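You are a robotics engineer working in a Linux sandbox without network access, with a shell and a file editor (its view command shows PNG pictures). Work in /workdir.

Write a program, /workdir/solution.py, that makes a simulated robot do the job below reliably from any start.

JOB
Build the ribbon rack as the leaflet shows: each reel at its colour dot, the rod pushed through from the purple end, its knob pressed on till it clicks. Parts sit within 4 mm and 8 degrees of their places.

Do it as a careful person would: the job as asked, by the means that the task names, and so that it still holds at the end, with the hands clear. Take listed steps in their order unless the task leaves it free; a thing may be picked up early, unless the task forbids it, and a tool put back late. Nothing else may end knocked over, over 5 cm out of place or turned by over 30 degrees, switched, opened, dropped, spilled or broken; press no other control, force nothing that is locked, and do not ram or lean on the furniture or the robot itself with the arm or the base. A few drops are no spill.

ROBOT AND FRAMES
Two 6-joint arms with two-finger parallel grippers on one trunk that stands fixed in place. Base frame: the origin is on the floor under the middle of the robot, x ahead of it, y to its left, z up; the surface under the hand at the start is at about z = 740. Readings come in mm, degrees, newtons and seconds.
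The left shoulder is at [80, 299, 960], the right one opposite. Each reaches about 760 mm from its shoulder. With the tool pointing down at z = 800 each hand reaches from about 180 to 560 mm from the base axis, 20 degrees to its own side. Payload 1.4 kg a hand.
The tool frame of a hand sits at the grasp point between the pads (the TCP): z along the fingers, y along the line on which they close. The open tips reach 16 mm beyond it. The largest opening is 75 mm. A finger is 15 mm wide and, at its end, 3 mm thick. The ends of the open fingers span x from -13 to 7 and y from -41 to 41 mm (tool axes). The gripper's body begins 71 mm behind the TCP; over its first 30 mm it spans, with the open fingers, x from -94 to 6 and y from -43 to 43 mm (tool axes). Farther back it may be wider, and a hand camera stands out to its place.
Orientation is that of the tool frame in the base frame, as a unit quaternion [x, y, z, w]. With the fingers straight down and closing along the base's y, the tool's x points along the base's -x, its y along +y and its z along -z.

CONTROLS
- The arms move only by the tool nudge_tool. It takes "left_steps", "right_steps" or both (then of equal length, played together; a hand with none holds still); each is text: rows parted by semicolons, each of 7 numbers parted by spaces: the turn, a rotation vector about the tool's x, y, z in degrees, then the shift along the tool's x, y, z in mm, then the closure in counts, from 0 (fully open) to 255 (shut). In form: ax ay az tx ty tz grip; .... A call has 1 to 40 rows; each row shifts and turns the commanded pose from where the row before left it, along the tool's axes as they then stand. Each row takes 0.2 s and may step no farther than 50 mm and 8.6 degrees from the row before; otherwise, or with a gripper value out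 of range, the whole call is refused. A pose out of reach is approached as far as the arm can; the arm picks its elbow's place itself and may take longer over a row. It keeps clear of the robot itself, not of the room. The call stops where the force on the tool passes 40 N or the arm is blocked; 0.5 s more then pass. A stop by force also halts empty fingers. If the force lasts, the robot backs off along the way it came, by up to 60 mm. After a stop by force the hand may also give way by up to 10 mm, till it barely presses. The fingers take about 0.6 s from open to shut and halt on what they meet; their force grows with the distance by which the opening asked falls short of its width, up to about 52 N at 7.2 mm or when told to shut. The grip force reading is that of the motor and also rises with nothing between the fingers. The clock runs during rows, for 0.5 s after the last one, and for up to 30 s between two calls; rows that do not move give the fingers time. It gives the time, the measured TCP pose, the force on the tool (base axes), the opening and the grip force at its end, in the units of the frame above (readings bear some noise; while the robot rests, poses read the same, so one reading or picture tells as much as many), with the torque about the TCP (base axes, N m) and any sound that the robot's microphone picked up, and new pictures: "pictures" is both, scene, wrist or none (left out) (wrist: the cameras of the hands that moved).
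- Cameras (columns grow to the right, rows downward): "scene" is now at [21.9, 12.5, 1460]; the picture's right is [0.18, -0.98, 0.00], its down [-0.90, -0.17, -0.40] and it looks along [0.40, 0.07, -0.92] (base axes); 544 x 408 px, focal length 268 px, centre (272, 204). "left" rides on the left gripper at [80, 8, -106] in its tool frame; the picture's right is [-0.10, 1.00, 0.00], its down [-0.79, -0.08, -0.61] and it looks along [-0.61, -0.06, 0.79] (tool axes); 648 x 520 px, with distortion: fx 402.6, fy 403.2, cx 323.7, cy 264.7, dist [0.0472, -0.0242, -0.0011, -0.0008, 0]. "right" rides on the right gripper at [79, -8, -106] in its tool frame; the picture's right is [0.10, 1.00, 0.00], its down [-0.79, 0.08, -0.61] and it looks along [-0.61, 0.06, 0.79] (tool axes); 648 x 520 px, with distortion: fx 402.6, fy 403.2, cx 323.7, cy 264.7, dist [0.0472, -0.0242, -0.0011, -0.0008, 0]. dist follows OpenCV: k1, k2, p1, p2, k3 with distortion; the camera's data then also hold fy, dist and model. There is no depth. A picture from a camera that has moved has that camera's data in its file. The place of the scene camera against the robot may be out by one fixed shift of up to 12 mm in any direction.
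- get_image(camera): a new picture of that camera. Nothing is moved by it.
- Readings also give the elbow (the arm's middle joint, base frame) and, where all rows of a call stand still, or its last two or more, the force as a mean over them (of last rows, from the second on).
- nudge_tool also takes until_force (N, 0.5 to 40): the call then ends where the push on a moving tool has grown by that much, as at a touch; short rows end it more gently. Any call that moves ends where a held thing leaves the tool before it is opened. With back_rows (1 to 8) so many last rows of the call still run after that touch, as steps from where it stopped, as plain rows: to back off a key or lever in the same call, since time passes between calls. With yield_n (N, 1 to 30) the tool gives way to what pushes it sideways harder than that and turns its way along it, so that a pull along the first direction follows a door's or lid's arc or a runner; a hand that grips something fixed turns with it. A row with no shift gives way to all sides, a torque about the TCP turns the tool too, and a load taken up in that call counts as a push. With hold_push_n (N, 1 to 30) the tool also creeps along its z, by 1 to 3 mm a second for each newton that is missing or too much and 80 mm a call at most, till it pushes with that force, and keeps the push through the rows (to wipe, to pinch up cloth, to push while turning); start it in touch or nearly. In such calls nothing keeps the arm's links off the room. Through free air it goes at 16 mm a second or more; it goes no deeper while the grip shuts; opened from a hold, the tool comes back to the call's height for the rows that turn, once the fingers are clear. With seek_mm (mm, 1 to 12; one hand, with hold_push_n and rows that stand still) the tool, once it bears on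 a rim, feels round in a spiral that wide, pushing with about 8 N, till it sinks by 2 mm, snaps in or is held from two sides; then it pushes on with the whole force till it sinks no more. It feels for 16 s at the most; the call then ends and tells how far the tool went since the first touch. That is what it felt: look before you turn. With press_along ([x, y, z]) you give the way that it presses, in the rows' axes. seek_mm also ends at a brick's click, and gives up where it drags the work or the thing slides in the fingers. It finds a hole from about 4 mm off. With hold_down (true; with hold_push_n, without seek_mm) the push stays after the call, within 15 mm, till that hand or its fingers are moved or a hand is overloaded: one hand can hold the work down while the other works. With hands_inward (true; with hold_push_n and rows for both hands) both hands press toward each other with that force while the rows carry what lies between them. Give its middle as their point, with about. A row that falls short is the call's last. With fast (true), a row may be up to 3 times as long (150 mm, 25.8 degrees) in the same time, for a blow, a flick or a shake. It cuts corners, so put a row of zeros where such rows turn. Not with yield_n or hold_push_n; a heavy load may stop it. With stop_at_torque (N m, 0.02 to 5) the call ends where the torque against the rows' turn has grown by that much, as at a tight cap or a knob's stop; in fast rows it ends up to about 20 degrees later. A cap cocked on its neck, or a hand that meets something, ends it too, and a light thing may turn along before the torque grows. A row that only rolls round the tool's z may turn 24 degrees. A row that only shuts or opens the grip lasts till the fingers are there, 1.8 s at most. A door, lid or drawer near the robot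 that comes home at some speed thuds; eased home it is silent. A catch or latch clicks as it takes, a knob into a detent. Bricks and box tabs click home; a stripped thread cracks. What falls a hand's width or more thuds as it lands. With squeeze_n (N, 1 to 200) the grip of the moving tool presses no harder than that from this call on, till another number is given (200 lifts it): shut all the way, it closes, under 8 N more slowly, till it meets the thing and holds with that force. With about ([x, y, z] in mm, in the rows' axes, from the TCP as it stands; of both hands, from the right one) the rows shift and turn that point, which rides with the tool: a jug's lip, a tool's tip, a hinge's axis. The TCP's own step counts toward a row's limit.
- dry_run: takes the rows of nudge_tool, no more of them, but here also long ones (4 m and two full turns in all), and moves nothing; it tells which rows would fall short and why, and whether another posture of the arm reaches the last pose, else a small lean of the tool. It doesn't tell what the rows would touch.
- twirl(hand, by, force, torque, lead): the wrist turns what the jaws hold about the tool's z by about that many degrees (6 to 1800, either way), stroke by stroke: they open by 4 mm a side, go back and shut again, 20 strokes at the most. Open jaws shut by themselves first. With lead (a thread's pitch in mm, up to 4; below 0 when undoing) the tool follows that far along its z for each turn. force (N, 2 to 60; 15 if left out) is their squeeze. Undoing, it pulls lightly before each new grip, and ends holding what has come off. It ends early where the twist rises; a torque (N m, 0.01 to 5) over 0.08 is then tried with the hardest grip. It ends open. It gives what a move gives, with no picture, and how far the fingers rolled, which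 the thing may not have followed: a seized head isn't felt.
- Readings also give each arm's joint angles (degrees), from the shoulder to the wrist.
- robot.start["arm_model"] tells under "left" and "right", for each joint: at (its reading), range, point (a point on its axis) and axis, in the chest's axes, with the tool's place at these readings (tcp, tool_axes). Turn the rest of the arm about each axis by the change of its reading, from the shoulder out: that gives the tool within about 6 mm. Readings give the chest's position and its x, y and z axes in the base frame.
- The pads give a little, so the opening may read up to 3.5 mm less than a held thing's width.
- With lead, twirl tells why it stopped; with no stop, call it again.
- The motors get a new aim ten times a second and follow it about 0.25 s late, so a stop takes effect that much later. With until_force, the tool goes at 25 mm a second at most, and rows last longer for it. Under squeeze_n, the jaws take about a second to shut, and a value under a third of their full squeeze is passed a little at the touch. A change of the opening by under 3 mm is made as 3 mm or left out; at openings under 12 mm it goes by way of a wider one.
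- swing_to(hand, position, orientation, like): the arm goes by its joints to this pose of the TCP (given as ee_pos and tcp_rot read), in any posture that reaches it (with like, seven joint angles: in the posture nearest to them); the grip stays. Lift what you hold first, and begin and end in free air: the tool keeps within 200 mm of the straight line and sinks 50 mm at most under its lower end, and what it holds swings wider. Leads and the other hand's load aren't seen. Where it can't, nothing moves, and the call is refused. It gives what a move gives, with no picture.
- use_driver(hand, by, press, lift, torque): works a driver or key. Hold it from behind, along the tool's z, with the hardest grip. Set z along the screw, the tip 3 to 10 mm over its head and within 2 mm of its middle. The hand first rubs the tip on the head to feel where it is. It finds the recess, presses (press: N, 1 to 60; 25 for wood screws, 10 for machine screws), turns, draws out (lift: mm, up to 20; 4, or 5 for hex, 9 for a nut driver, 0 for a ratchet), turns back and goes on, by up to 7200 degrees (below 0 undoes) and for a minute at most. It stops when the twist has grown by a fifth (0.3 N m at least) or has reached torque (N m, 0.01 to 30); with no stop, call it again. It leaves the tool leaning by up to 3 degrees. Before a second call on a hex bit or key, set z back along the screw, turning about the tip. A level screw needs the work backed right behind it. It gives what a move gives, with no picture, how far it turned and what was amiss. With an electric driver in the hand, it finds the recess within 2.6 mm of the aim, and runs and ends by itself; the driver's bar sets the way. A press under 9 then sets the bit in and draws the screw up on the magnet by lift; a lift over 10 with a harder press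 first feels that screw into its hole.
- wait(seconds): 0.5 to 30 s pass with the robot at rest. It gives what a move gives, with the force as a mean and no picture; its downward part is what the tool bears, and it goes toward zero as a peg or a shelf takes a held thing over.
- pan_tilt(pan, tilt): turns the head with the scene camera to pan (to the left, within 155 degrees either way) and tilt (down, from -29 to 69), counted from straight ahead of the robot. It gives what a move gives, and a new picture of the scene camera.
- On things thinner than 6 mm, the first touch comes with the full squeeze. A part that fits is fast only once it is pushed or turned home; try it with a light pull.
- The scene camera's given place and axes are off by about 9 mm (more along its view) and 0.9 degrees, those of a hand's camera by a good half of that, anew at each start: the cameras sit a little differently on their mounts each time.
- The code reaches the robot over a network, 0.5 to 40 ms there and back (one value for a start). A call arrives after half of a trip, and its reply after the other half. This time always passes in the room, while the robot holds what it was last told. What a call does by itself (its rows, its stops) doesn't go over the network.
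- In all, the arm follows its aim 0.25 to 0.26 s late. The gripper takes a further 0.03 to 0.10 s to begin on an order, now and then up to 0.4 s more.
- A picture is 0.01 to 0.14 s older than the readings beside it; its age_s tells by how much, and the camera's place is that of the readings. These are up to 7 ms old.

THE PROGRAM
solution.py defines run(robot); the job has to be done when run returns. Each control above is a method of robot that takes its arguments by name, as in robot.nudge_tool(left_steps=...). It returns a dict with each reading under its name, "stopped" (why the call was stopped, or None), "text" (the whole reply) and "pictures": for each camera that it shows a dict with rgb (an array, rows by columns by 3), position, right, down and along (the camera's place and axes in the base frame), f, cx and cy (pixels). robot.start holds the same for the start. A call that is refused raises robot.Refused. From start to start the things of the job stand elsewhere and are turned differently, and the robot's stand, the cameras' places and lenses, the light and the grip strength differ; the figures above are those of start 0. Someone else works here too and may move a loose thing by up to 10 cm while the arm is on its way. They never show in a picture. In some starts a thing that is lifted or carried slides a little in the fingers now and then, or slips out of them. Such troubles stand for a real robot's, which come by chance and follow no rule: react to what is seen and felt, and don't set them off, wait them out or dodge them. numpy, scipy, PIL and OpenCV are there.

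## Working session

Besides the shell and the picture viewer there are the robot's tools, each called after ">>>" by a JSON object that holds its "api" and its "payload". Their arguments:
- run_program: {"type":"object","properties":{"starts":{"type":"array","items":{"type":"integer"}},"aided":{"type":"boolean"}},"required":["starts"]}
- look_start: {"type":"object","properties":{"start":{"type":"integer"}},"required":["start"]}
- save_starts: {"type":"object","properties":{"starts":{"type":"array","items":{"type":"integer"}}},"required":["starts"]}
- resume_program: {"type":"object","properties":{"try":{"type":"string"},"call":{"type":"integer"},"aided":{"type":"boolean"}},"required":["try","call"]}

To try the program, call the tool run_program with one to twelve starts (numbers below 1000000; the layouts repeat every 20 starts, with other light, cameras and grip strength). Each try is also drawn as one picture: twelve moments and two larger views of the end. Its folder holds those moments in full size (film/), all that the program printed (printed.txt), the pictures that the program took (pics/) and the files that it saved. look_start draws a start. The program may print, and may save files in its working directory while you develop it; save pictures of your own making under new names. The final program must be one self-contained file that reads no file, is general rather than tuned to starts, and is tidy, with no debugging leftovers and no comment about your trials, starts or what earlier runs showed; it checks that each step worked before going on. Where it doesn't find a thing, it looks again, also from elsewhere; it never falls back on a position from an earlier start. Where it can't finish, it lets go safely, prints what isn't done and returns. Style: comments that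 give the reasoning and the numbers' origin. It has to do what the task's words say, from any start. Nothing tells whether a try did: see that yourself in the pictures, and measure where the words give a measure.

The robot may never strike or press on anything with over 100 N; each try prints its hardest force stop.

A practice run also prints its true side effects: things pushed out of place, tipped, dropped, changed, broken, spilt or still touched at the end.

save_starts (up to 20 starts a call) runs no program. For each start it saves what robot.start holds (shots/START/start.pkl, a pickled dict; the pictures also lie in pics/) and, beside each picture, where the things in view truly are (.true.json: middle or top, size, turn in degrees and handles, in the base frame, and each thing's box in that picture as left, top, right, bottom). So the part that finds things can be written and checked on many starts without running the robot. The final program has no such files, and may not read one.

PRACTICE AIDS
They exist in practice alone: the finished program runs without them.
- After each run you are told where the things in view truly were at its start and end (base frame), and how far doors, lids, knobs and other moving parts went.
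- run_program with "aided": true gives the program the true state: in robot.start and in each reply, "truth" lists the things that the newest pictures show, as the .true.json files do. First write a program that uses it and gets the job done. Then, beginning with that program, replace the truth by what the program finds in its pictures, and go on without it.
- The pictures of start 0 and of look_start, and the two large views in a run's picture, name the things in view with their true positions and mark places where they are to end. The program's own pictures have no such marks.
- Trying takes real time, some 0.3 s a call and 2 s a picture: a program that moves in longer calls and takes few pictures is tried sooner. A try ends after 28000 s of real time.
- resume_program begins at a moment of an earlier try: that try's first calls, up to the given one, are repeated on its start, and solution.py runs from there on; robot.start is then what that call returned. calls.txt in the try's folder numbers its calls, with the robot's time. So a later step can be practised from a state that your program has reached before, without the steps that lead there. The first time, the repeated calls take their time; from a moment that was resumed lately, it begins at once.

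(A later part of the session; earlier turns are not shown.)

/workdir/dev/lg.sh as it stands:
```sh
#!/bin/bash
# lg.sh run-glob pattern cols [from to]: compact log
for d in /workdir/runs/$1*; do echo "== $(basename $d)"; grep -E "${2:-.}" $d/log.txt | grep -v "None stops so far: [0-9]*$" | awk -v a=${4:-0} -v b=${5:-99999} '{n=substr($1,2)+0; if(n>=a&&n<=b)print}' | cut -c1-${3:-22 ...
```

```bash
cd /workdir; cat dev/src/3_shapes.py; cat dev/src/4_arm.py
```

```text
# ---------------------------------------------------------------- shapes
# A shape maps the eye's place to outline points, their directions, outward sides and kinds.

def line(a, b, outward, kind, step=2.5, trim=1.):
    a, b = np.array(a, float), np.array(b, float)
    length = norm(b - a) - 2 * trim
    n = max(1, round(length / step))
    P = a + np.outer(trim + (np.arange(n) + .5) * length / n, unit(b - a))
    return P, np.tile(unit(b - a), (n, 1)), np.tile(outward, (n, 1)), np.full(n, kind)


def arc(centre, r, kind, n=16, start=0., end=2 * np.pi, up=Z):
    a = start + (np.arange(n) + .5) * (end - start) / n
    outward = np.outer(np.cos(a), X) + np.outer(np.sin(a), up)
    along = np.outer(-np.sin(a), X) + np.outer(np.cos(a), up)
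    return centre + r * outward, along, outward, np.full(n, kind)


def box(xs, ys, zs):
    return np.array([[x, y, z] for x in xs for y in ys for z in zs], float)


def join(pieces):
    return tuple(np.concatenate(column) for column in zip(*pieces))


BASE_HEIGHT = 17.5
BOARD_Z = 748.
PITCH = 31.05
AXIS_X, AXIS_Z = 4.1, 28.
SLOT_Y = (80.63, 46.57, 15.52, -15.52, -46.57, -80.63)
SLOT_WIDTH = (12.8, 6.8, 6.8, 6.8, 6.8, 12.8)
DOT_X = -33.36
DOT_Y = {'red': 2 * PITCH, 'yellow': PITCH, 'green': 0., 'blue': -PITCH, 'purple': -2 * PITCH}


def base_shape(eye):
    corners = np.array([[1, 1, 0], [1, -1, 0], [-1, -1, 0], [-1, 1, 0]]) * [43.77, 100, 0]
    pieces = []
    for a, b in zip(corners, np.roll(corners, -1, 0)):
        outward = unit(a + b)
        down = Z * ((eye - a) @ outward > 0)   # a side that shows ends at its lower edge
        pieces.append(line(a - BASE_HEIGHT * down, b - BASE_HEIGHT * down, outward - down, WOOD, 5))
    for y, width in zip(SLOT_Y, SLOT_WIDTH):
        for s in (1, -1):
            side, end = y + s * width / 2, AXIS_X + s * 15.5
            pieces.append(line([AXIS_X - 15.5, side, -.14], [AXIS_X + 15.5, side, -.14], s * Y, SLOT, 3))
            pieces.append(line([end, y - width / 2, -.14], [end, y + width / 2, -.14], s * X, SLOT, 2))
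    return join(pieces + [arc(np.array([DOT_X, y, .26]), 6.84, DOT, up=Y) for y in DOT_Y.values()])


def finger_shape(opening):
    pieces = []
    for s in (1, -1):
        def at(x, y, z):
            return x, s * (opening / 2 + y), z
        pieces += [line(at(6.5, 2.73, 13.95), at(6.5, 7.32, -12.1), s * Y, FINGER, 2),
                   line(at(6.5, 7.32, -12.1), at(6.5, 21.03, -45), s * Y, FINGER, 2),
                   line(at(-6.49, 0, 13.26), at(-17.21, 0, 1.44), -s * Y, FINGER, 2),
                   line(at(-17.21, 0, 1.44), at(-45.45, 1.88, -30), -s * Y, FINGER, 3),
                   line(at(6.5, .7, 14.71), at(6.5, 2.3, 14.71), Z, FINGER, .4, 0)]
    return lambda eye: join(pieces)


def hand_hulls(opening):
    """Convex pieces of the gripper in the tool frame."""
    finger = np.array([[7, 0, 16], [7, 2.7, 16], [-6.5, 0, 14], [-17.2, 0, 1.4],
                       [6.5, 7.3, -12.1], [6.5, 0, -12.1], [-29, .8, -12.1], [-29, 7.3, -12.1]])
    root = np.array([[6.5, 26, -56], [6.5, 26, -72], [6.5, 1.9, -72], [-80, 3, -72], [-45.4, 1.9, -30]])
    hulls = [(h + [0, opening / 2, 0]) * [1, s, 1]
             for s in (1, -1) for h in (finger, np.r_[finger[4:], root])]
    return hulls + [box((6.5, -94), (-60, 60), (-66, -101))]


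def silhouette(edges, inside, eye):
    """The edge points that have the thing on one side of their line of sight and air on the other."""
    P, along, _, kinds = edges
    ray = unit(P - eye)
    n = unit(np.cross(ray, along))

    def hits(aside):
        return inside((P + aside * n)[:, None] + np.arange(-60, 60, .6)[:, None] * ray[:, None]).any(1)

    plus, minus = hits(-.4) & ~hits(.12), hits(.4) & ~hits(-.12)
    on = plus | minus
    return P[on], along[on], np.where(plus[:, None], n, -n)[on], kinds[on]


def plate_shape(thickness, hole, kind, tab):
    top = [(12.5 * np.cos(a), 27.5 + 12.5 * np.sin(a)) for a in np.radians(np.linspace(20, 90, 8))]
    profile = [(15, -tab), (15, 0)] * (tab > 0) + [(23, 0)] + top
    widths, heights = np.array(profile).T
    pieces = []
    for s in (1, -1):
        for y in -thickness / 2, thickness / 2:
            for (x0, z0), (x1, z1) in zip([(0, -tab)] + profile, profile):
                pieces.append(line([s * x0, y, z0], [s * x1, y, z1], Z, kind, 2, .5))
        for x, z in [(15, -tab)] * (tab > 0) + [(23, 0)]:
            pieces.append(line([s * x, -thickness / 2, z], [s * x, thickness / 2, z], Z, kind, 1.3))
    edges = join(pieces)

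    def inside(Q):
        return (abs(Q[..., 1]) < thickness / 2) & (abs(Q[..., 0]) < np.interp(Q[..., 2], heights, widths, 0, 0))

    def shape(eye):
        out = [silhouette(edges, inside, eye)]
        if not tab:     # where the sight grazes the rounded top; in the fingers that lies in the dark
            to_eye = eye[[0, 2]] - [0, 27.5]
            a = np.arctan2(*to_eye[::-1]) + np.sign(eye[0]) * np.arccos(12.5 / max(13, norm(to_eye)))
            crest = np.array([12.5 * np.cos(a), 0, 27.5 + 12.5 * np.sin(a)])
            out.append(silhouette(line(crest - thickness / 2 * Y, crest + thickness / 2 * Y, Z, kind, 1), inside, eye))
        if abs(eye[1]) > .5 * norm(eye):
            out.append(arc(AXIS_Z * Z + np.sign(eye[1]) * thickness / 2 * Y, hole, HOLE))
        return join(out)
    return shape


def lathe_shape(profile, kind, holes=()):
    """A thing turned about its y axis; profile lists (y, radius)."""
    ys, radii = np.array(profile, float).T

    def inside(Q):
        return np.hypot(Q[..., 0], Q[..., 2]) < np.interp(Q[..., 1], ys, radii, 0, 0)

    def shape(eye):
        away, azimuth = np.hypot(eye[0], eye[2]), np.arctan2(eye[2], eye[0])
        pieces = [arc(y * Y, r, kind, int(12 + 1.5 * r), azimuth, azimuth + 2 * np.pi)
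                  for y, r in profile]
        for (y0, r0), (y1, r1) in zip(profile, profile[1:]):
            if y1 - y0 > 2:
                half = np.arccos(np.clip((r0 + (r1 - r0) / (y1 - y0) * (eye[1] - y0)) / away, -1, 1))
                for a in (azimuth + half, azimuth - half):
                    o = np.array([np.cos(a), 0, np.sin(a)])
                    pieces.append(line(r0 * o + y0 * Y, r1 * o + y1 * Y, o, kind, 2 + (y1 - y0) / 80, .5))
        P, *_, kinds = edges = silhouette(join(pieces), inside, eye)
        kinds[np.hypot(P[:, 0], P[:, 2]) < 4.1] = PALE      # only the rod's shaft is so thin
        return join([edges] + [arc(y * Y, r, HOLE) for y, r in holes
                               if (eye[1] - y) * np.sign(y) > .35 * norm(eye)])
    return shape


REEL_PROFILE = [(-11, 27), (-9.7, 27), (-9.69, 25.5), (9.69, 25.5), (9.7, 27), (11, 27)]
# The knob's glossy rim takes on the colour behind it, so it looks 0.4 mm smaller than it is.
KNOB_PROFILE = [(-10.8, 10), (-10.2, 10.6), (7, 10.6), (10.8, 5.1)]
ROD_GRIP = -98.5
ROD_PROFILE = [(-104, 4.5), (-100.4, 10.8), (-86, 10.8), (-82.5, 7.8), (-82.49, 4), (92, 4),
               (92.8, 3), (102.6, 3), (104, 1.9)]


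def rim(radius, y, z=0., n=20):
    a = 2 * np.pi * np.arange(n) / n
    return np.c_[radius * np.cos(a), np.full(n, y), z + radius * np.sin(a)]


def placed(shape, T):
    """The shape, set at T."""
    def moved(eye):
        P, along, outward, kind = shape(apply(inv(T), eye))
        return apply(T, P), along @ T[:3, :3].T, outward @ T[:3, :3].T, kind
    return moved


class Kind:
    """A kind of part. In its own frame y is the rod's direction and z is up. width is what the
    fingers span, hulls are its convex pieces and rests the ways in which it may lie on the board."""

    def __init__(self, name, colour, width, shape, hulls, rests, in_slot=None):
        self.name, self.colour, self.width, self.shape, self.hulls = name, colour, width, shape, hulls
        self.rests = [shift(0, 0, BOARD_Z + height) @ turn(tilt) for height, tilt in rests]
        self.round, self.in_slot = in_slot is None, in_slot

    def stands(self, T):
        return not self.round and T[2, 2] > .8

    def seen(self, T):
        """The shape and the hulls that show at T: a plate that stands has its tab in a slot."""
        return (self.in_slot, self.hulls[:1]) if self.stands(T) else (self.shape, self.hulls)


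TAB = 14.
ON_SIDE = 110.5


def plate_kind(name, colour, thickness, hole, wood):
    faces = -thickness / 2, thickness / 2
    body = np.vstack([np.r_[rim(12.5, y, 27.5), [[23, y, 0], [-23, y, 0]]] for y in faces])
    tab = box((-15, 15), faces, (0, -TAB))
    # In its holder, 16 mm high; cocked there after a slip; on its sloping side; flat on the board.
    rests = [(16, 0 * X), (20, 15 * Y), (21.5, ON_SIDE * Y), (thickness / 2, 90 * X)]
    return Kind(name, colour, thickness, plate_shape(thickness, hole, wood, TAB - .8), [body, tab], rests,
                plate_shape(thickness, hole, wood, 0))


def lathe_hull(profile):
    return np.vstack([rim(r, y) for y, r in profile])


END_PLATE = plate_kind('end plate', 'dark wood', 12, 4.6, DARK)
DIVIDER = plate_kind('divider', 'pale wood', 6, 5.6, PALE)
REELS = {colour: Kind(f'{colour} reel', colour, 22, lathe_shape(REEL_PROFILE, REEL, [(-11, 8), (11, 8)]),
                      [lathe_hull(REEL_PROFILE[::5])], [(28, 0 * X), (11, 90 * X)]) for colour in DOT_Y}
ROD = Kind('rod', 'wood', 21.6, lathe_shape(ROD_PROFILE, DARK),
           [lathe_hull(ROD_PROFILE[:4]), lathe_hull(ROD_PROFILE[4:])], [(18, 0 * X), (7, -2.4 * X)])
KNOB = Kind('knob', 'dark wood', 22, lathe_shape(KNOB_PROFILE, DARK, [(-11, 3.9)]),
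            [lathe_hull(KNOB_PROFILE)], [(11, 0 * X), (11, 90 * X)])
KINDS = END_PLATE, DIVIDER, *REELS.values(), ROD, KNOB


# The base, 2 mm too large, and the rails on it that keep the reels from rolling.
BASE_HULLS = [box((-46, 46), (-102, 102), (-BASE_HEIGHT, 1)), box((-20, 28), (-74, 74), (0, 9))]


class Part:
    def __init__(self, kind, pose):
        self.kind, self.pose = kind, pose

    def hulls(self):
        return [apply(self.pose, hull) for hull in self.kind.hulls]

    def bottom(self):
        return np.vstack(self.hulls())[:, 2].min()

    def middle(self):
        corners = np.vstack(self.hulls())
        return (corners.min(0) + corners.max(0)) / 2


# ---------------------------------------------------------------- arms

class Trouble(Exception):
    """A step could not be done."""


class OutOfReach(Trouble):
    def __init__(self, arm):
        super().__init__(f'the {arm.side} arm does not reach there')


JOINTS = [0, 1, 3, 4, 5, 6]      # the third of the seven readings is no joint
SHOULDER, ELBOW = 1, 2
# Degrees by which a motor trails its aim before it moves: friction against the soft servo.
LAG = np.array([.28, .95, .5, .4, .45, .42])
# Half the backlash beyond the encoder, in the two joints that no weight holds to one side.
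PLAY = np.array([.16, 0, 0, 0, .16, 0])
# A joint that moves at all sticks and slips, and ends about this many degrees off its aim.
SCATTER = np.array([.13, .25, .22, .2, .18, .15])
JOINT_SETS = np.array([[n >> j & 1 for j in range(6)] for n in range(1, 64)], bool)
# Degrees by which a link sags beyond its encoder, per mm that a degree of its joint lowers the tool.
SAG = np.array([0, .17, .13, 0, 0, 0])
# N m per degree between aim and motor, from the force readings in touch.
STIFFNESS = np.array([1.4, 1.4, 1.4, .175, .175, .175])

# Front edge and top of the deck that the arms stand on; a hand's camera has to stay off it.
DECK_X, DECK_Z = 160, 860


class Arm:
    """An arm that is told true poses. Its joint readings are out by fixed offsets and its frame
    by a fixed shift; Cell.calibrate finds both. It is steered in joint space, where friction
    and backlash can be made up for."""

    def __init__(self, cell, side):
        self.cell, self.robot, self.side = cell, cell.robot, side
        self.sign = 1 if side == 'left' else -1
        start = cell.reading
        model = start['arm_model'][side]
        chest = frame(np.array(start['chest axes'], float).T, start['chest position'])
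        self.zero = np.array(model['at'], float)[JOINTS]
        self.limits = np.array(model['range'], float)[JOINTS]
        self.points = apply(chest, np.array(model['point'])[JOINTS])
        self.axes = unit(np.array(model['axis'])[JOINTS] @ chest[:3, :3].T)
        self.tool = chest @ frame(Rotation.from_matrix(np.array(model['tool_axes']).T).as_matrix(),
                                  model['tcp'])
        self.offsets, self.moved = np.zeros(6), np.zeros(3)
        self.mount = np.eye(4)               # the camera in the tool frame
        self.aim = self.motors()             # what the motors were last told
        self.slack = np.zeros(6)             # where the links stand within their backlash
        self.band = np.c_[np.zeros(6), LAG]  # middle and half width of each joint's dead band
        self.doubt = np.array([np.diag([.4, lag / 4]) ** 2 for lag in LAG])
        self.closure = 0
        self.part = self.grip = None         # what the hand holds, and its pose in the tool frame
        self.span = 0                        # the opening at which it was taken
        self.way_out = None                  # where to back off to, while it can't go straight up

    def read(self, name):
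        return np.array(self.cell.reading[f'{self.side}_{name}'], float)

    def width(self):
        return float(self.read('gripper_width'))

    def chain(self, q):
        """Tool pose and Jacobian (per degree) at the joint angles q."""
        T, axes, points = np.eye(4), np.zeros((6, 3)), np.zeros((6, 3))
        for i in range(6):
            axes[i], points[i] = T[:3, :3] @ self.axes[i], apply(T, self.points[i])
            R = cv2.Rodrigues(self.axes[i] * np.radians(q[i] - self.zero[i]))[0]
            T = T @ frame(R, self.points[i] - R @ self.points[i])
        T = T @ self.tool
        return T, np.vstack([np.radians(np.cross(axes, T[:3, 3] - points)).T, axes.T])

    def unchain(self, T, q):
        """Joint angles near q for a tool pose, and by how much they miss it."""
        for _ in range(30):
            now, J = self.chain(q)
            miss = gap(T, now)
            if norm(miss) < .005:
                break
            step = np.linalg.solve(J.T @ J + 1e-3 * np.eye(6), J.T @ miss)
            q = q + step * min(1, 20 / abs(step).max())
        return q, norm(miss)

    def read_pose(self):
        return frame(Rotation.from_quat(self.read('tcp_rot')).as_matrix(), self.read('ee_pos'))

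    def motors(self):
        """The motors' angles. They are read to 0.1 degrees; the pose reading refines them."""
        q = self.read('joint angles')[JOINTS]
        T, J = self.chain(q)
        A = J / [[.1], [.1], [.1], [.06], [.06], [.06]]
        miss = gap(self.read_pose(), T) / [.1, .1, .1, .06, .06, .06]
        return q + np.linalg.solve(A.T @ A + np.eye(6) / .05 ** 2, A.T @ miss)

    def q(self):
        return self.motors() + self.slack

    def bend(self, q):
        """By how much the links stand off the angles q."""
        return self.offsets - SAG * self.chain(q)[1][2]

    def pose(self, q=None):
        q = self.q() if q is None else q
        return shift(self.moved) @ self.chain(q + self.bend(q))[0]

    def solve(self, T, q):
        for _ in range(2):
            bend = self.bend(q)
            q, miss = self.unchain(shift(-self.moved) @ T, q + bend)
            q = q - bend
        return q, miss

    def learn(self, sights):
        """Sets offsets and shift from pairs of joint angles and true tool poses."""
        def misses(x):
            self.offsets, self.moved = x[:6], x[6:]
            out = [gap(self.pose(q), T) / [.7, .7, .7, .15, .15, .15] for q, T in sights]
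            return np.r_[np.ravel(out), x / [4, 2.5, 2.5, 2.5, 2.5, 2.5, 40, 40, 15]]
        return misses(least_squares(misses, np.r_[self.offsets, self.moved], loss='soft_l1', f_scale=2).x)

    def room(self, T):
        """Degrees left to the nearest joint stop at T; below 0 if T is out of reach.
        A nearly straight elbow counts as a stop, as the arm can't steer there."""
        ahead = T[:3, 3] - self.points[0]
        heading = np.degrees(np.arctan2(ahead[1], ahead[0])) * self.axes[0, 2]
        q, miss = self.solve(T, np.array([heading, 45, 75, 55, 90, 0]))
        q[5] = (q[5] + 180) % 360 - 180
        camera = (self.chain(q)[0] @ self.mount)[:3, 3]
        on_deck = camera[0] < DECK_X + 35 and camera[2] < DECK_Z + 30
        on_shoulder = norm((camera - self.points[0])[:2]) < 95 and 930 < camera[2] < 1040
        if miss > .1 or on_deck or on_shoulder:
            return -90
        return min((q - self.limits[:, 0]).min(), (self.limits[:, 1] - q).min(), q[ELBOW] - 22)

    def rows(self, aims):
        """The rows of nudge_tool that lead through these joint aims."""
        out, last = [], self.chain(self.aim)[0]
        for aim in aims:
            T = self.chain(aim)[0]
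            step = six(inv(last) @ T)
            out.append(' '.join(f'{v:.4f}' for v in (*step[3:], *step[:3])) + f' {self.closure}')
            last = T
        return '; '.join(out)

    def backlash(self):
        """The wrist's play closes when the hand leans aside, as its weight then takes it up."""
        return PLAY * [1, 1, 1, 1, abs(self.read('joint angles')[5] - 90) < 12, 1]

    def played(self, before, aims, whole, pressing):
        """Brings aim, backlash and dead bands up to date after a call; whole tells if all rows ran."""
        now, link, (middle, half) = self.motors(), before + self.slack, self.band.T
        path = [before]
        for aim in aims * whole:
            path.append(np.clip(path[-1], aim - middle - half, aim - middle + half))
        play = self.backlash()
        for motors in path + np.outer(np.linspace(0, 1, len(path) + 1)[1:], now - path[-1]):
            link = np.clip(link, motors - play, motors + play)
        self.slack = link - now
        # Rows are relative, so after a stop it isn't known where the aim has got to.
        self.aim = aims[-1] if whole else now + middle
        self.doubt[:, 0, 0] += (.03 ** 2 + .002 * abs(now - before).max()) if whole else 1
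        if whole and not pressing:
            # A joint that was dragged to the end shows one edge of its band, to about 0.2 degrees.
            for j, trail in enumerate(self.aim - middle - path[-1]):
                seen = self.aim[j] - middle[j] - now[j]
                way = np.sign(trail if abs(trail) > .99 * half[j] else seen * (abs(seen) > 1.5 * half[j]))
                if way:
                    H = np.array([1, way])
                    gain = self.doubt[j] @ H / (H @ self.doubt[j] @ H + .2 ** 2)
                    self.band[j] += gain * (seen - way * half[j])
                    self.doubt[j] -= np.outer(gain, H @ self.doubt[j])

    def in_steps(self, aims):
        """These aims, with more between them where a row would pass its 50 mm or 8.6 degrees."""
        out = []
        for last, aim in zip([self.aim] + aims, aims):
            step = gap(self.chain(aim)[0], self.chain(last)[0])
            n = int(max(norm(step[:3]) / 45, norm(step[3:]) / 8)) + 1
            out += [last + (aim - last) * (i + 1) / n for i in range(n)]
        return out

    def send(self, aims, pressing=False):
        self.cell.play({self: self.in_steps(aims)}, pressing)

    def lead(self, targets):
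        """Aims for the joint angles given. A joint that is to move is aimed ahead by its lag and
        backlash; one that is to stay is aimed at the middle of its band, where friction holds it."""
        (middle, half), link, motors = self.band.T, self.q(), self.motors()
        aim, aims = motors + middle, []
        for target in targets:
            way = np.sign(target - link) * (abs(target - link) > .06)
            aim = np.where(way != 0, target + middle + way * (half + self.backlash()), aim)
            link = np.where(way != 0, target, link)
            aims.append(aim)
        return aims

    def jacobian(self, point):
        T, J = self.chain(self.q() + self.bend(self.q()))
        return np.vstack([J[:3] + np.radians(np.cross(J[3:].T, T[:3, :3] @ point)).T, J[3:]])

    def steer(self, T, point, way, within=(.5, 2., .9), rows=1, pressing=False):
        """One small step of the tool's point towards where T has it, by the set of joints that
        is likely to end nearest. within is what may be left: across way, along it, and in degrees.
        True if the point is there already."""
        across, along, degrees = within
        W = np.diag(1 / np.r_[1, 1, 1, np.ones(3) * degrees])
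        W[:3, :3] = (np.eye(3) - np.outer(way, way)) / across + np.outer(way, way) / along
        A, miss = W @ self.jacobian(point), W @ gap(T @ shift(point), self.pose() @ shift(point))
        if max(norm(miss[:3]), norm(miss[3:])) < 1.2:
            return True
        steps = [np.linalg.solve((A * on).T @ (A * on) + .05 * np.eye(6), (A * on).T @ miss)
                 for on in JOINT_SETS]
        step = min(steps, key=lambda d: norm(A @ d - miss) ** 2 + np.sum((A * SCATTER * (d != 0)) ** 2))
        self.turn_joints(step, max(rows, int(abs(step).max() / 2) + 1), pressing)
        return False

    def turn_joints(self, step, rows, pressing=False):
        q = self.q()
        aims = self.lead([q + step * (i + 1) / rows for i in range(rows)])
        self.send(aims + aims[-1:], pressing)

    def settle(self, T, point=(0, 0, 0), way=Z, within=(.5, 2., .9), tries=5):
        return any(self.steer(T, np.array(point), way, within) for _ in range(tries))

    def relax(self):
        """Stops pressing, without moving."""
        rest = self.lead([self.q()])[0]
        rows = int(abs(rest - self.aim).max() / 1.5) + 1
        self.send([self.aim + (rest - self.aim) * (i + 1) / rows for i in range(rows)], True)

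    def plan(self, poses, step):
        """Joint angles along straight lines through the poses, at most step mm apart."""
        q = self.q()
        last, targets = self.pose(q), []
        for T in poses:
            way = gap(T, last)
            n = int(np.ceil(max(norm(way[:3]) / step, norm(way[3:]) / min(5.5, step / 2), 1)))
            for i in range(n):
                q, miss = self.solve(between(last, T, (i + 1) / n), q)
                if miss > .1 or (q < self.limits[:, 0]).any() or (q > self.limits[:, 1]).any():
                    raise OutOfReach(self)
                targets.append(q)
            last = T
        return targets

    def move(self, *poses, step=30., pressing=False):
        aims = self.lead(self.plan(poses, step))
        self.send(aims + aims[-1:], pressing)

    def set_opening(self, opening):
        self.closure = int(round(255 * max(0, 1 - opening / 75)))
        self.send([self.aim] * 2, True)

    def holds(self):
        return self.part is not None and self.closure == 255 and abs(self.width() - self.span) < 2 + self.span / 10

    def hulls(self):
        return [apply(self.pose(), hull) for hull in hand_hulls(self.width())]

    def load(self):
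        """The hulls of what the hand holds, in the tool frame."""
        return [apply(self.grip, hull) for hull in self.part.kind.hulls] if self.part else []

    def lowest(self, T):
        """The lowest point of fingers, load and camera, whose housing reaches 30 mm from its lens."""
        camera = (T @ self.mount)[2, 3] - 30
        return min(camera, apply(T, np.vstack(hand_hulls(self.width()) + self.load()))[:, 2].min())

    def look(self):
        """A picture of this hand's camera, with its true pose and both hands masked."""
        for _ in range(4):      # a picture is older than its readings, so the arm has to be at rest
            before = self.read_pose()
            view = View(self.cell.note(self.robot.get_image(camera=self.side))['pictures'][self.side])
            if norm(gap(self.read_pose(), before)) < .3:
                break
            log('  moving', gap(self.read_pose(), before))
            self.cell.note(self.robot.wait(seconds=.5))
        view.pose = self.pose() @ self.mount
        view.free = 1 - view.paint(self.hulls())
        return view.without(self.cell.other(self).hulls())

    def find_mount(self, picture):
        """The camera's true place on the hand, from the outline of the open fingers."""
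        view, shape = View(picture), finger_shape(self.width())
        guess = best_shift([(view, shape)], self.read_pose(), (13, .8), (13, .8), (15, 1.5))
        fit = Fit([(view, shape)], guess, (5, 5, 5, .3, .3, .3), (5, 3, 2))
        self.mount = inv(fit.pose) @ view.pose
        return fit.share

    def viewpoint(self, target, aspect, distance, below=23.):
        """The tool pose of the given aspect whose camera has the target at that distance,
        below degrees from the fingers' direction. Under 30 degrees it is clear of the fingers."""
        ray = np.array([-np.sin(np.radians(below)), 0, np.cos(np.radians(below))])
        return shift(target - apply(aspect, self.mount[:3, 3] + distance * ray)) @ aspect
```

```bash
cd /workdir; for s in 121 123; do dev/lg.sh "026_start$s" "DROP|TEST|turn |short \[|TROUBLE|found|took|T new" 150 | head -70; done
```

```text
== 026_start121
[49] TEST ((-30, 135), 35) red
[133] TROUBLE the red reel is nowhere to be seen
[223] TROUBLE the red reel is nowhere to be seen
[313] TROUBLE the red reel is nowhere to be seen
[403] TROUBLE the red reel is nowhere to be seen
[493] TROUBLE the red reel is nowhere to be seen
[583] TROUBLE the red reel is nowhere to be seen
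[673] TROUBLE the red reel is nowhere to be seen
[763] TROUBLE the red reel is nowhere to be seen
[763] TEST ((80, 145), 0) 3
[769] found knob [133.89 158.63 -5.81 -25.57 32.69 -160.92]
[795] TROUBLE the knob lies where no hand gets at it
[811] found knob [132.95 159.73 -7.13 -77.06 26.66 -143.62]
[837] TROUBLE the knob lies where no hand gets at it
[853] found knob [134.46 161.55 -6.34 -60.34 4.87 -21.55]
[879] TROUBLE the knob lies where no hand gets at it
[895] found knob [133.18 162.34 -6.05 -53.95 40.66 -43.71]
[921] TROUBLE the knob lies where no hand gets at it
[937] found knob [133.46 162.28 -6.08 -69.69 -6.63 -8.23]
[963] TROUBLE the knob lies where no hand gets at it
[979] found knob [134.54 158.54 -5.56 23.12 27.76 -167.01]
[1005] TROUBLE the knob lies where no hand gets at it
[1021] found knob [133.66 162.43 -5.87 -58.43 13.02 -27.32]
[1047] TROUBLE the knob lies where no hand gets at it
[1117] found knob [133.73 160.73 -6.26 17.52 9.87 8.07]
[1143] TROUBLE the knob lies where no hand gets at it
[1143] TEST ((4, -230), 0) -98.5
[1176] found rod [132.46 -31.22 -0.05 -0.07 -0.03 0.06]
[1186] took rod 20.3 [0.62 -0.03 -1.35 -0.56 -0.01 -0.46]
[1190] DROP rod [21.56 -204.17 65.51 -0.64 0.83 0.43]
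[1194] TROUBLE injected
[1204] T new rack rod [575. -88. 752.] -147.0 89
[1218] found rod [160.08 -174.02 -11.52 -1.93 -0.72 30.36]
[1248] TROUBLE the rod lies where no hand gets at it
[1267] found rod [160.86 -173.04 -11.59 -1.96 -0.69 30.38]
[1297] TROUBLE the rod lies where no hand gets at it
[1316] found rod [160.6 -174.53 -11.52 -1.98 -0.7 30.29]
[1346] TROUBLE the rod lies where no hand gets at it
[1365] found rod [161.06 -174.72 -9.98 -2.16 -0.72 30.39]
[1395] TROUBLE the rod lies where no hand gets at it
[1414] found rod [160.23 -174.3 -11.2 -2.02 -0.75 30.22]
[1444] TROUBLE the rod lies where no hand gets at it
[1463] found rod [160.49 -175.23 -10.82 -2.1 -0.71 30.21]
[1493] TROUBLE the rod lies where no hand gets at it
[1512] found rod [160.42 -174.43 -11.06 -1.98 -0.72 30.26]
[1542] TROUBLE the rod lies where no hand gets at it
== 026_start123
[49] TEST ((-40, -140), 35) 4
[62] found divider [-79.03 -205.93 -1.5 -0.31 0.99 178.58]
[69] took divider 5.5 [1.65 -0.17 1.36 -0.01 -0.28 0.26]
[74] DROP divider [-46.15 -139.07 19.82 34.34 -0.94 -28.09]
[78] TROUBLE injected
[89] T new rack divider [398. -126. 760.] -117.0 69
[100] found divider [-53.15 -149.5 -11.39 66.79 -18.22 -24.02]
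[116] turn right 32.7 2.0 40 8 [-102.52 -20.16 -3.34 -0.01 0.11 -166.69] [0.2 0.35 -0.92] [-0.18 0.68 -0.71]
[126] took divider 0.0 [-0.5 0.75 1.23 -0.07 0.56 0.27]
[126] TROUBLE the fingers did not get the divider
[137] T new rack divider [430. -96. 751.] -154.0 90
[154] found divider [-16.54 -125.28 -14.56 78.5 -51.24 -50.04]
[170] turn right 18.1 7.0 40 8 [115.72 -234.63 -2.21 1.53 -5.85 28.38] [0.58 0.27 -0.77] [0.44 -0.63 -0.64]
[180] took divider 0.0 [1.39 0.33 0.32 -0.19 -0.42 0.22]
[180] TROUBLE the fingers did not get the divider
[191] T new rack divider [454. -89. 751.] -175.0 90
[202] found divider [7.83 -122.59 -14.65 71.24 -65.4 -64.38]
[232] TROUBLE the divider lies where no hand gets at it
[251] found divider [7.17 -123.61 -15.34 71.38 -65.26 -64.81]
[281] TROUBLE the divider lies where no hand gets at it
[300] found divider [7.38 -123.77 -15.61 71.42 -64.87 -64.72]
[330] TROUBLE the divider lies where no hand gets at it
[349] found divider [7.76 -123.19 -16.96 73.29 -63.58 -66.23]
[379] TROUBLE the divider lies where no hand gets at it
[398] found divider [7.07 -123.4 -15.83 71.39 -65.24 -64.81]
[428] TROUBLE the divider lies where no hand gets at it
 return self.fetch(kind, plan)
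[428] TEST ((-30, -118), 0) 3
[436] found divider [-82.48 -306.65 -2.84 0.5 0.14 179.82]
[443] took divider 5.5 [1.41 -0.63 0.31 -0.07 -0.17 0.05]
[447] DROP divider [-61.09 -233.95 70.29 0.19 0. -0.54]
[451] TROUBLE injected
[461] T new rack divider [430. -160. 751.] -176.0 90
[472] found divider [17.05 -207.87 -1.04 0.75 -0.03 179.94]
[479] took divider 5.5 [-0.03 0.11 -0.39 -0.09 -0.05 0.2]
[516] T new rack divider [464. 20. 780.] -90.0 0
[516] TEST ((4, -62), 0) purple
[525] found purple reel [-68.89 179.31 11.63 -0.14 -0.36 179.65]
[535] took purple reel 21.5 [0.44 -0.13 0.16 -0.29 0.15 0.01]
[539] TROUBLE stopped in row 5 (left hand): the held thing left the tool; the commanded pose is now the measured one
[547] T new ribbon reel [412. 168. 775.] -180.0 90
[556] found purple reel [-46.78 133.74 9.69 0.08 -0.48 179.9]
[563] took purple reel 21.8 [0.54 -0.48 -0.47 -0.14 0.14 -0.]
[568] T new ribbon reel [451. -19. 838.] 0.0 90
[568] TROUBLE the purple reel is not to be made out in the fingers
[611] T new ribbon reel [362. 45. 775.] -180.0 90
[614] found purple reel [-97.13 10.14 9.84 -0.17 -0.07 -179.73]
[621] took purple reel 21.8 [0.26 0.15 0.44 0.07 -0.24 0.03]
[646] T new ribbon reel [465. -51. 790.] 99.0 127
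[650] T new ribbon reel [468. -75. 774.] 100.0 160
[653] TROUBLE the purple reel has not stayed in its place
[687] found purple reel [6.66 -111.7 5.22 69.31 -69.69 -102.87]
[703] turn right 21.7 6.0 54.0 8 [-102.36 13.3 10.59 0.4 12.15 177.52] [-0. -0.5 -0.87] [-0. 0.79 -0.62]
[703] turn right -17.7 50.0 54.0 8 [-98.96 -112.86 -7.05 90.16 -1.54 -1.72] [-0.14 0.13 -0.98] [-0. -0.26 -0.97]
[718] took purple reel 52.9 [-0.95 -0.07 2.18 -0.89 0.42 0.09]
[741] T new ribbon reel [361. -80. 759.] 126.0 180
[744] found purple reel [-98.65 -114.31 -7.06 88.84 -17.26 -17.38]
[760] turn right 28.7 5.0 54.0 8 [-101.78 29.29 10.64 0.4 12.15 177.52] [0.12 -0.49 -0.87] [-0. 0.79 -0.62]
[779] took purple reel 52.9 [0.75 -2.66 1.25 0.39 -0.13 -0.1]
[805] T new ribbon reel [361. 56. 775.] 178.0 90
[808] found purple reel [-99.19 20.65 10.34 0.18 -0.04 177.54]
[819] took purple reel 21.5 [-0.37 0.24 0.67 -0.05 -0. 0.38]
[926] TROUBLE the purple reel does not go in
[935] T new ribbon reel [450. -17. 828.] -177.0 88
[945] T new ribbon reel [463. -25. 828.] 180.0 90
[945] TROUBLE the base is not where it was
[989] T new ribbon reel [357. 71. 775.] 178.0 90
[992] found purple reel [-104.15 34.76 10.33 0.3 -0.81 177.48]
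[1003] took purple reel 21.5 [0.14 -0.08 0.14 0.09 0.12 0.09]
```

```bash
cd /workdir; dev/lg.sh 026_start121 "." 170 49 135 | head -60; dev/lg.sh 026_start121 "." 170 763 796 | head -40; dev/v.py 026_start121 | cut -c1-300
```

```text
== 026_start121
[49] cal 7 [2.57 1.29 1.02 1.42 0.76 1.17 1.32] [-1.38 -0.48 -1.12 1.84 -1.22 -3.91] [-4.04 37.19 0.37]
[49] ready [421.43 69.16 765.5 0. 0. -2.23]
[49] true base [409. 85. 761.]
[49] TEST ((-30, 135), 35) red
[49] REEL red
[59] saw ['divider', 'divider', 'divider'] [11.64 -207.81 2.5 0.49 14.99 -3.75]
[59] saw ['divider', 'divider', 'divider'] [11.9 -257.26 2.5 -0.29 15. 2.22]
[59] saw ['divider', 'divider', 'divider'] [-81.23 -207.7 -1.5 0. 0. 176.23]
[59] saw ['end plate', 'end plate'] [-81.18 -257.4 -1.5 -0. -0. -177.77]
[59] saw ['divider', 'divider'] [-81. -307.24 -1.5 -0. -0. -177.77]
[67] saw ['rod', 'rod', 'divider', 'divider', 'divider'] [659.96 -105.18 -10.5 -1.79 2.04 -97.33]
[82] saw ['end plate', 'end plate'] [18.8 -303.57 -1.5 -0. -0. -177.77]
[82] saw ['divider', 'divider', 'divider'] [-80.38 -203.95 -1.5 -0. -0. -174.77]
[82] saw ['end plate', 'end plate', 'end plate'] [-80.34 -253.93 -1.5 -0. -0. -177.77]
[82] saw ['divider', 'divider'] [-80.75 -303.53 -1.5 -0. -0. -177.77]
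[87] saw ['divider', 'divider', 'divider'] [-72.22 -57.94 -1.5 -0. -0. -174.77]
[92] saw ['divider', 'divider', 'divider'] [18.81 -206.4 -1.5 0. 0. 176.23]
[92] saw ['divider', 'divider', 'divider'] [18.09 -256.61 -1.5 0. 0. 176.23]
[92] saw ['end plate', 'end plate', 'end plate'] [10.8 -306.92 2.5 0.1 15. -0.76]
[92] saw ['end plate', 'end plate', 'end plate'] [-81.08 -256.56 -1.5 0. 0. 179.23]
[92] saw ['divider', 'divider', 'divider'] [-88. -307.42 2.5 0.49 14.99 -3.75]
[95] saw ['knob'] [135.07 159.31 -6.5 0. 0. -6.77]
[95] saw ['divider', 'divider', 'divider'] [18.12 -204.6 -1.5 -0. -0. -177.77]
[95] saw ['divider', 'divider'] [18.15 -254.09 -1.5 -0. -0. -177.77]
[95] saw ['end plate', 'end plate'] [18.31 -304.01 -1.5 0. 0. 179.23]
[105] saw ['divider', 'divider', 'divider'] [15.77 -207.68 -1.5 0. 0. 176.23]
[105] saw ['divider', 'divider', 'divider'] [15.72 -257.45 -1.5 0. 0. 176.23]
[105] saw ['end plate', 'end plate', 'end plate'] [15.92 -307.38 2.5 -23.4 0.16 177.71]
[115] saw ['divider', 'divider', 'divider', 'divider'] [431.17 -161.9 4. -119.85 50.59 83.14]
[115] saw ['divider', 'divider'] [409.23 -6.07 4. 75.96 89.3 -52.69]
[115] saw ['rod'] [132.49 -27.4 0.5 0. 0. 0.05]
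[133] TROUBLE the red reel is nowhere to be seen
== 026_start121
[763] TROUBLE the red reel is nowhere to be seen
[763] FAILED Traceback (most recent call last):
[763] TEST ((80, 145), 0) 3
[769] tumbled knob 0.8 0.55 [44, 21] [560.93 223.04 759.78 0.03 23.37 -177.14]
[769] tumbled knob 0.8 0.59 [45, 34] [561.07 222.54 759.39 -25.28 33.23 -163.08]
[769] tumbled knob 0.79 0.59 [47, 23] [560.88 222.76 758.92 -7.1 30.39 -177.18]
[769] tumbled knob 0.79 0.6 [34, 27] [560.99 225.07 760.47 21.04 -64.48 -2.56]
[769] tumbled knob 0.79 0.62 [36, 26] [560.75 225.43 759.76 20.38 21.33 12.51]
[769] tumbled knob 0.79 0.64 [36, 31] [562.47 224.81 758.79 19.36 9.14 7.48]
[769] found knob [133.89 158.63 -5.81 -25.57 32.69 -160.92]
[772] saw ['divider', 'divider', 'divider'] [-38.05 -103.35 1.6 -22.62 1. 171.74]
[775] saw ['divider', 'divider'] [2.46 98.37 3.93 -29.82 107.29 21.]
[781] spots []
[792] saw ['knob'] [137.65 162.72 -6.27 0.23 -0.02 -0.81]
[792] saw ['divider', 'divider', 'divider'] [11.02 -206.86 1.2 0.73 14.98 -3.75]
[792] saw ['divider', 'divider', 'divider'] [11.34 -256.51 1. -0.06 14.98 2.21]
[792] saw ['divider', 'divider', 'divider'] [-81.48 -206.63 -2.83 -0.02 -0.36 176.19]
[792] saw ['end plate', 'end plate', 'end plate'] [-80.91 -256.31 0.97 23.25 0.8 -176.33]
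[792] saw ['divider', 'divider', 'divider'] [-81.3 -306.5 -3.24 0.04 0.36 -177.81]
[795] spots [array([128., -183.]), array([82., -143.])]
[795] TROUBLE the knob lies where no hand gets at it
[0, 0, 5, 8, 11, 14, 17, 20, 23, 26, 31, 34, 37, 40, 43, 46, 49, 54, 59, 64, 67, 72, 77, 82, 87, 92, 95, 100, 105, 110, 115, 120, 123, 128, 133, 141, 144, 149, 154, 157, 162, 167, 172, 177, 182, 185, 190, 195, 200, 205, 210, 213, 218, 223, 231, 234, 239, 244, 247, 252, 257, 262, 267, 272, 275, 280, 
```

```bash
cd /workdir; dev/v.py 026_start121 4 .6 54 59 64 67 72 77 95 766 769 772 775 778
```

```text
(no output)
```

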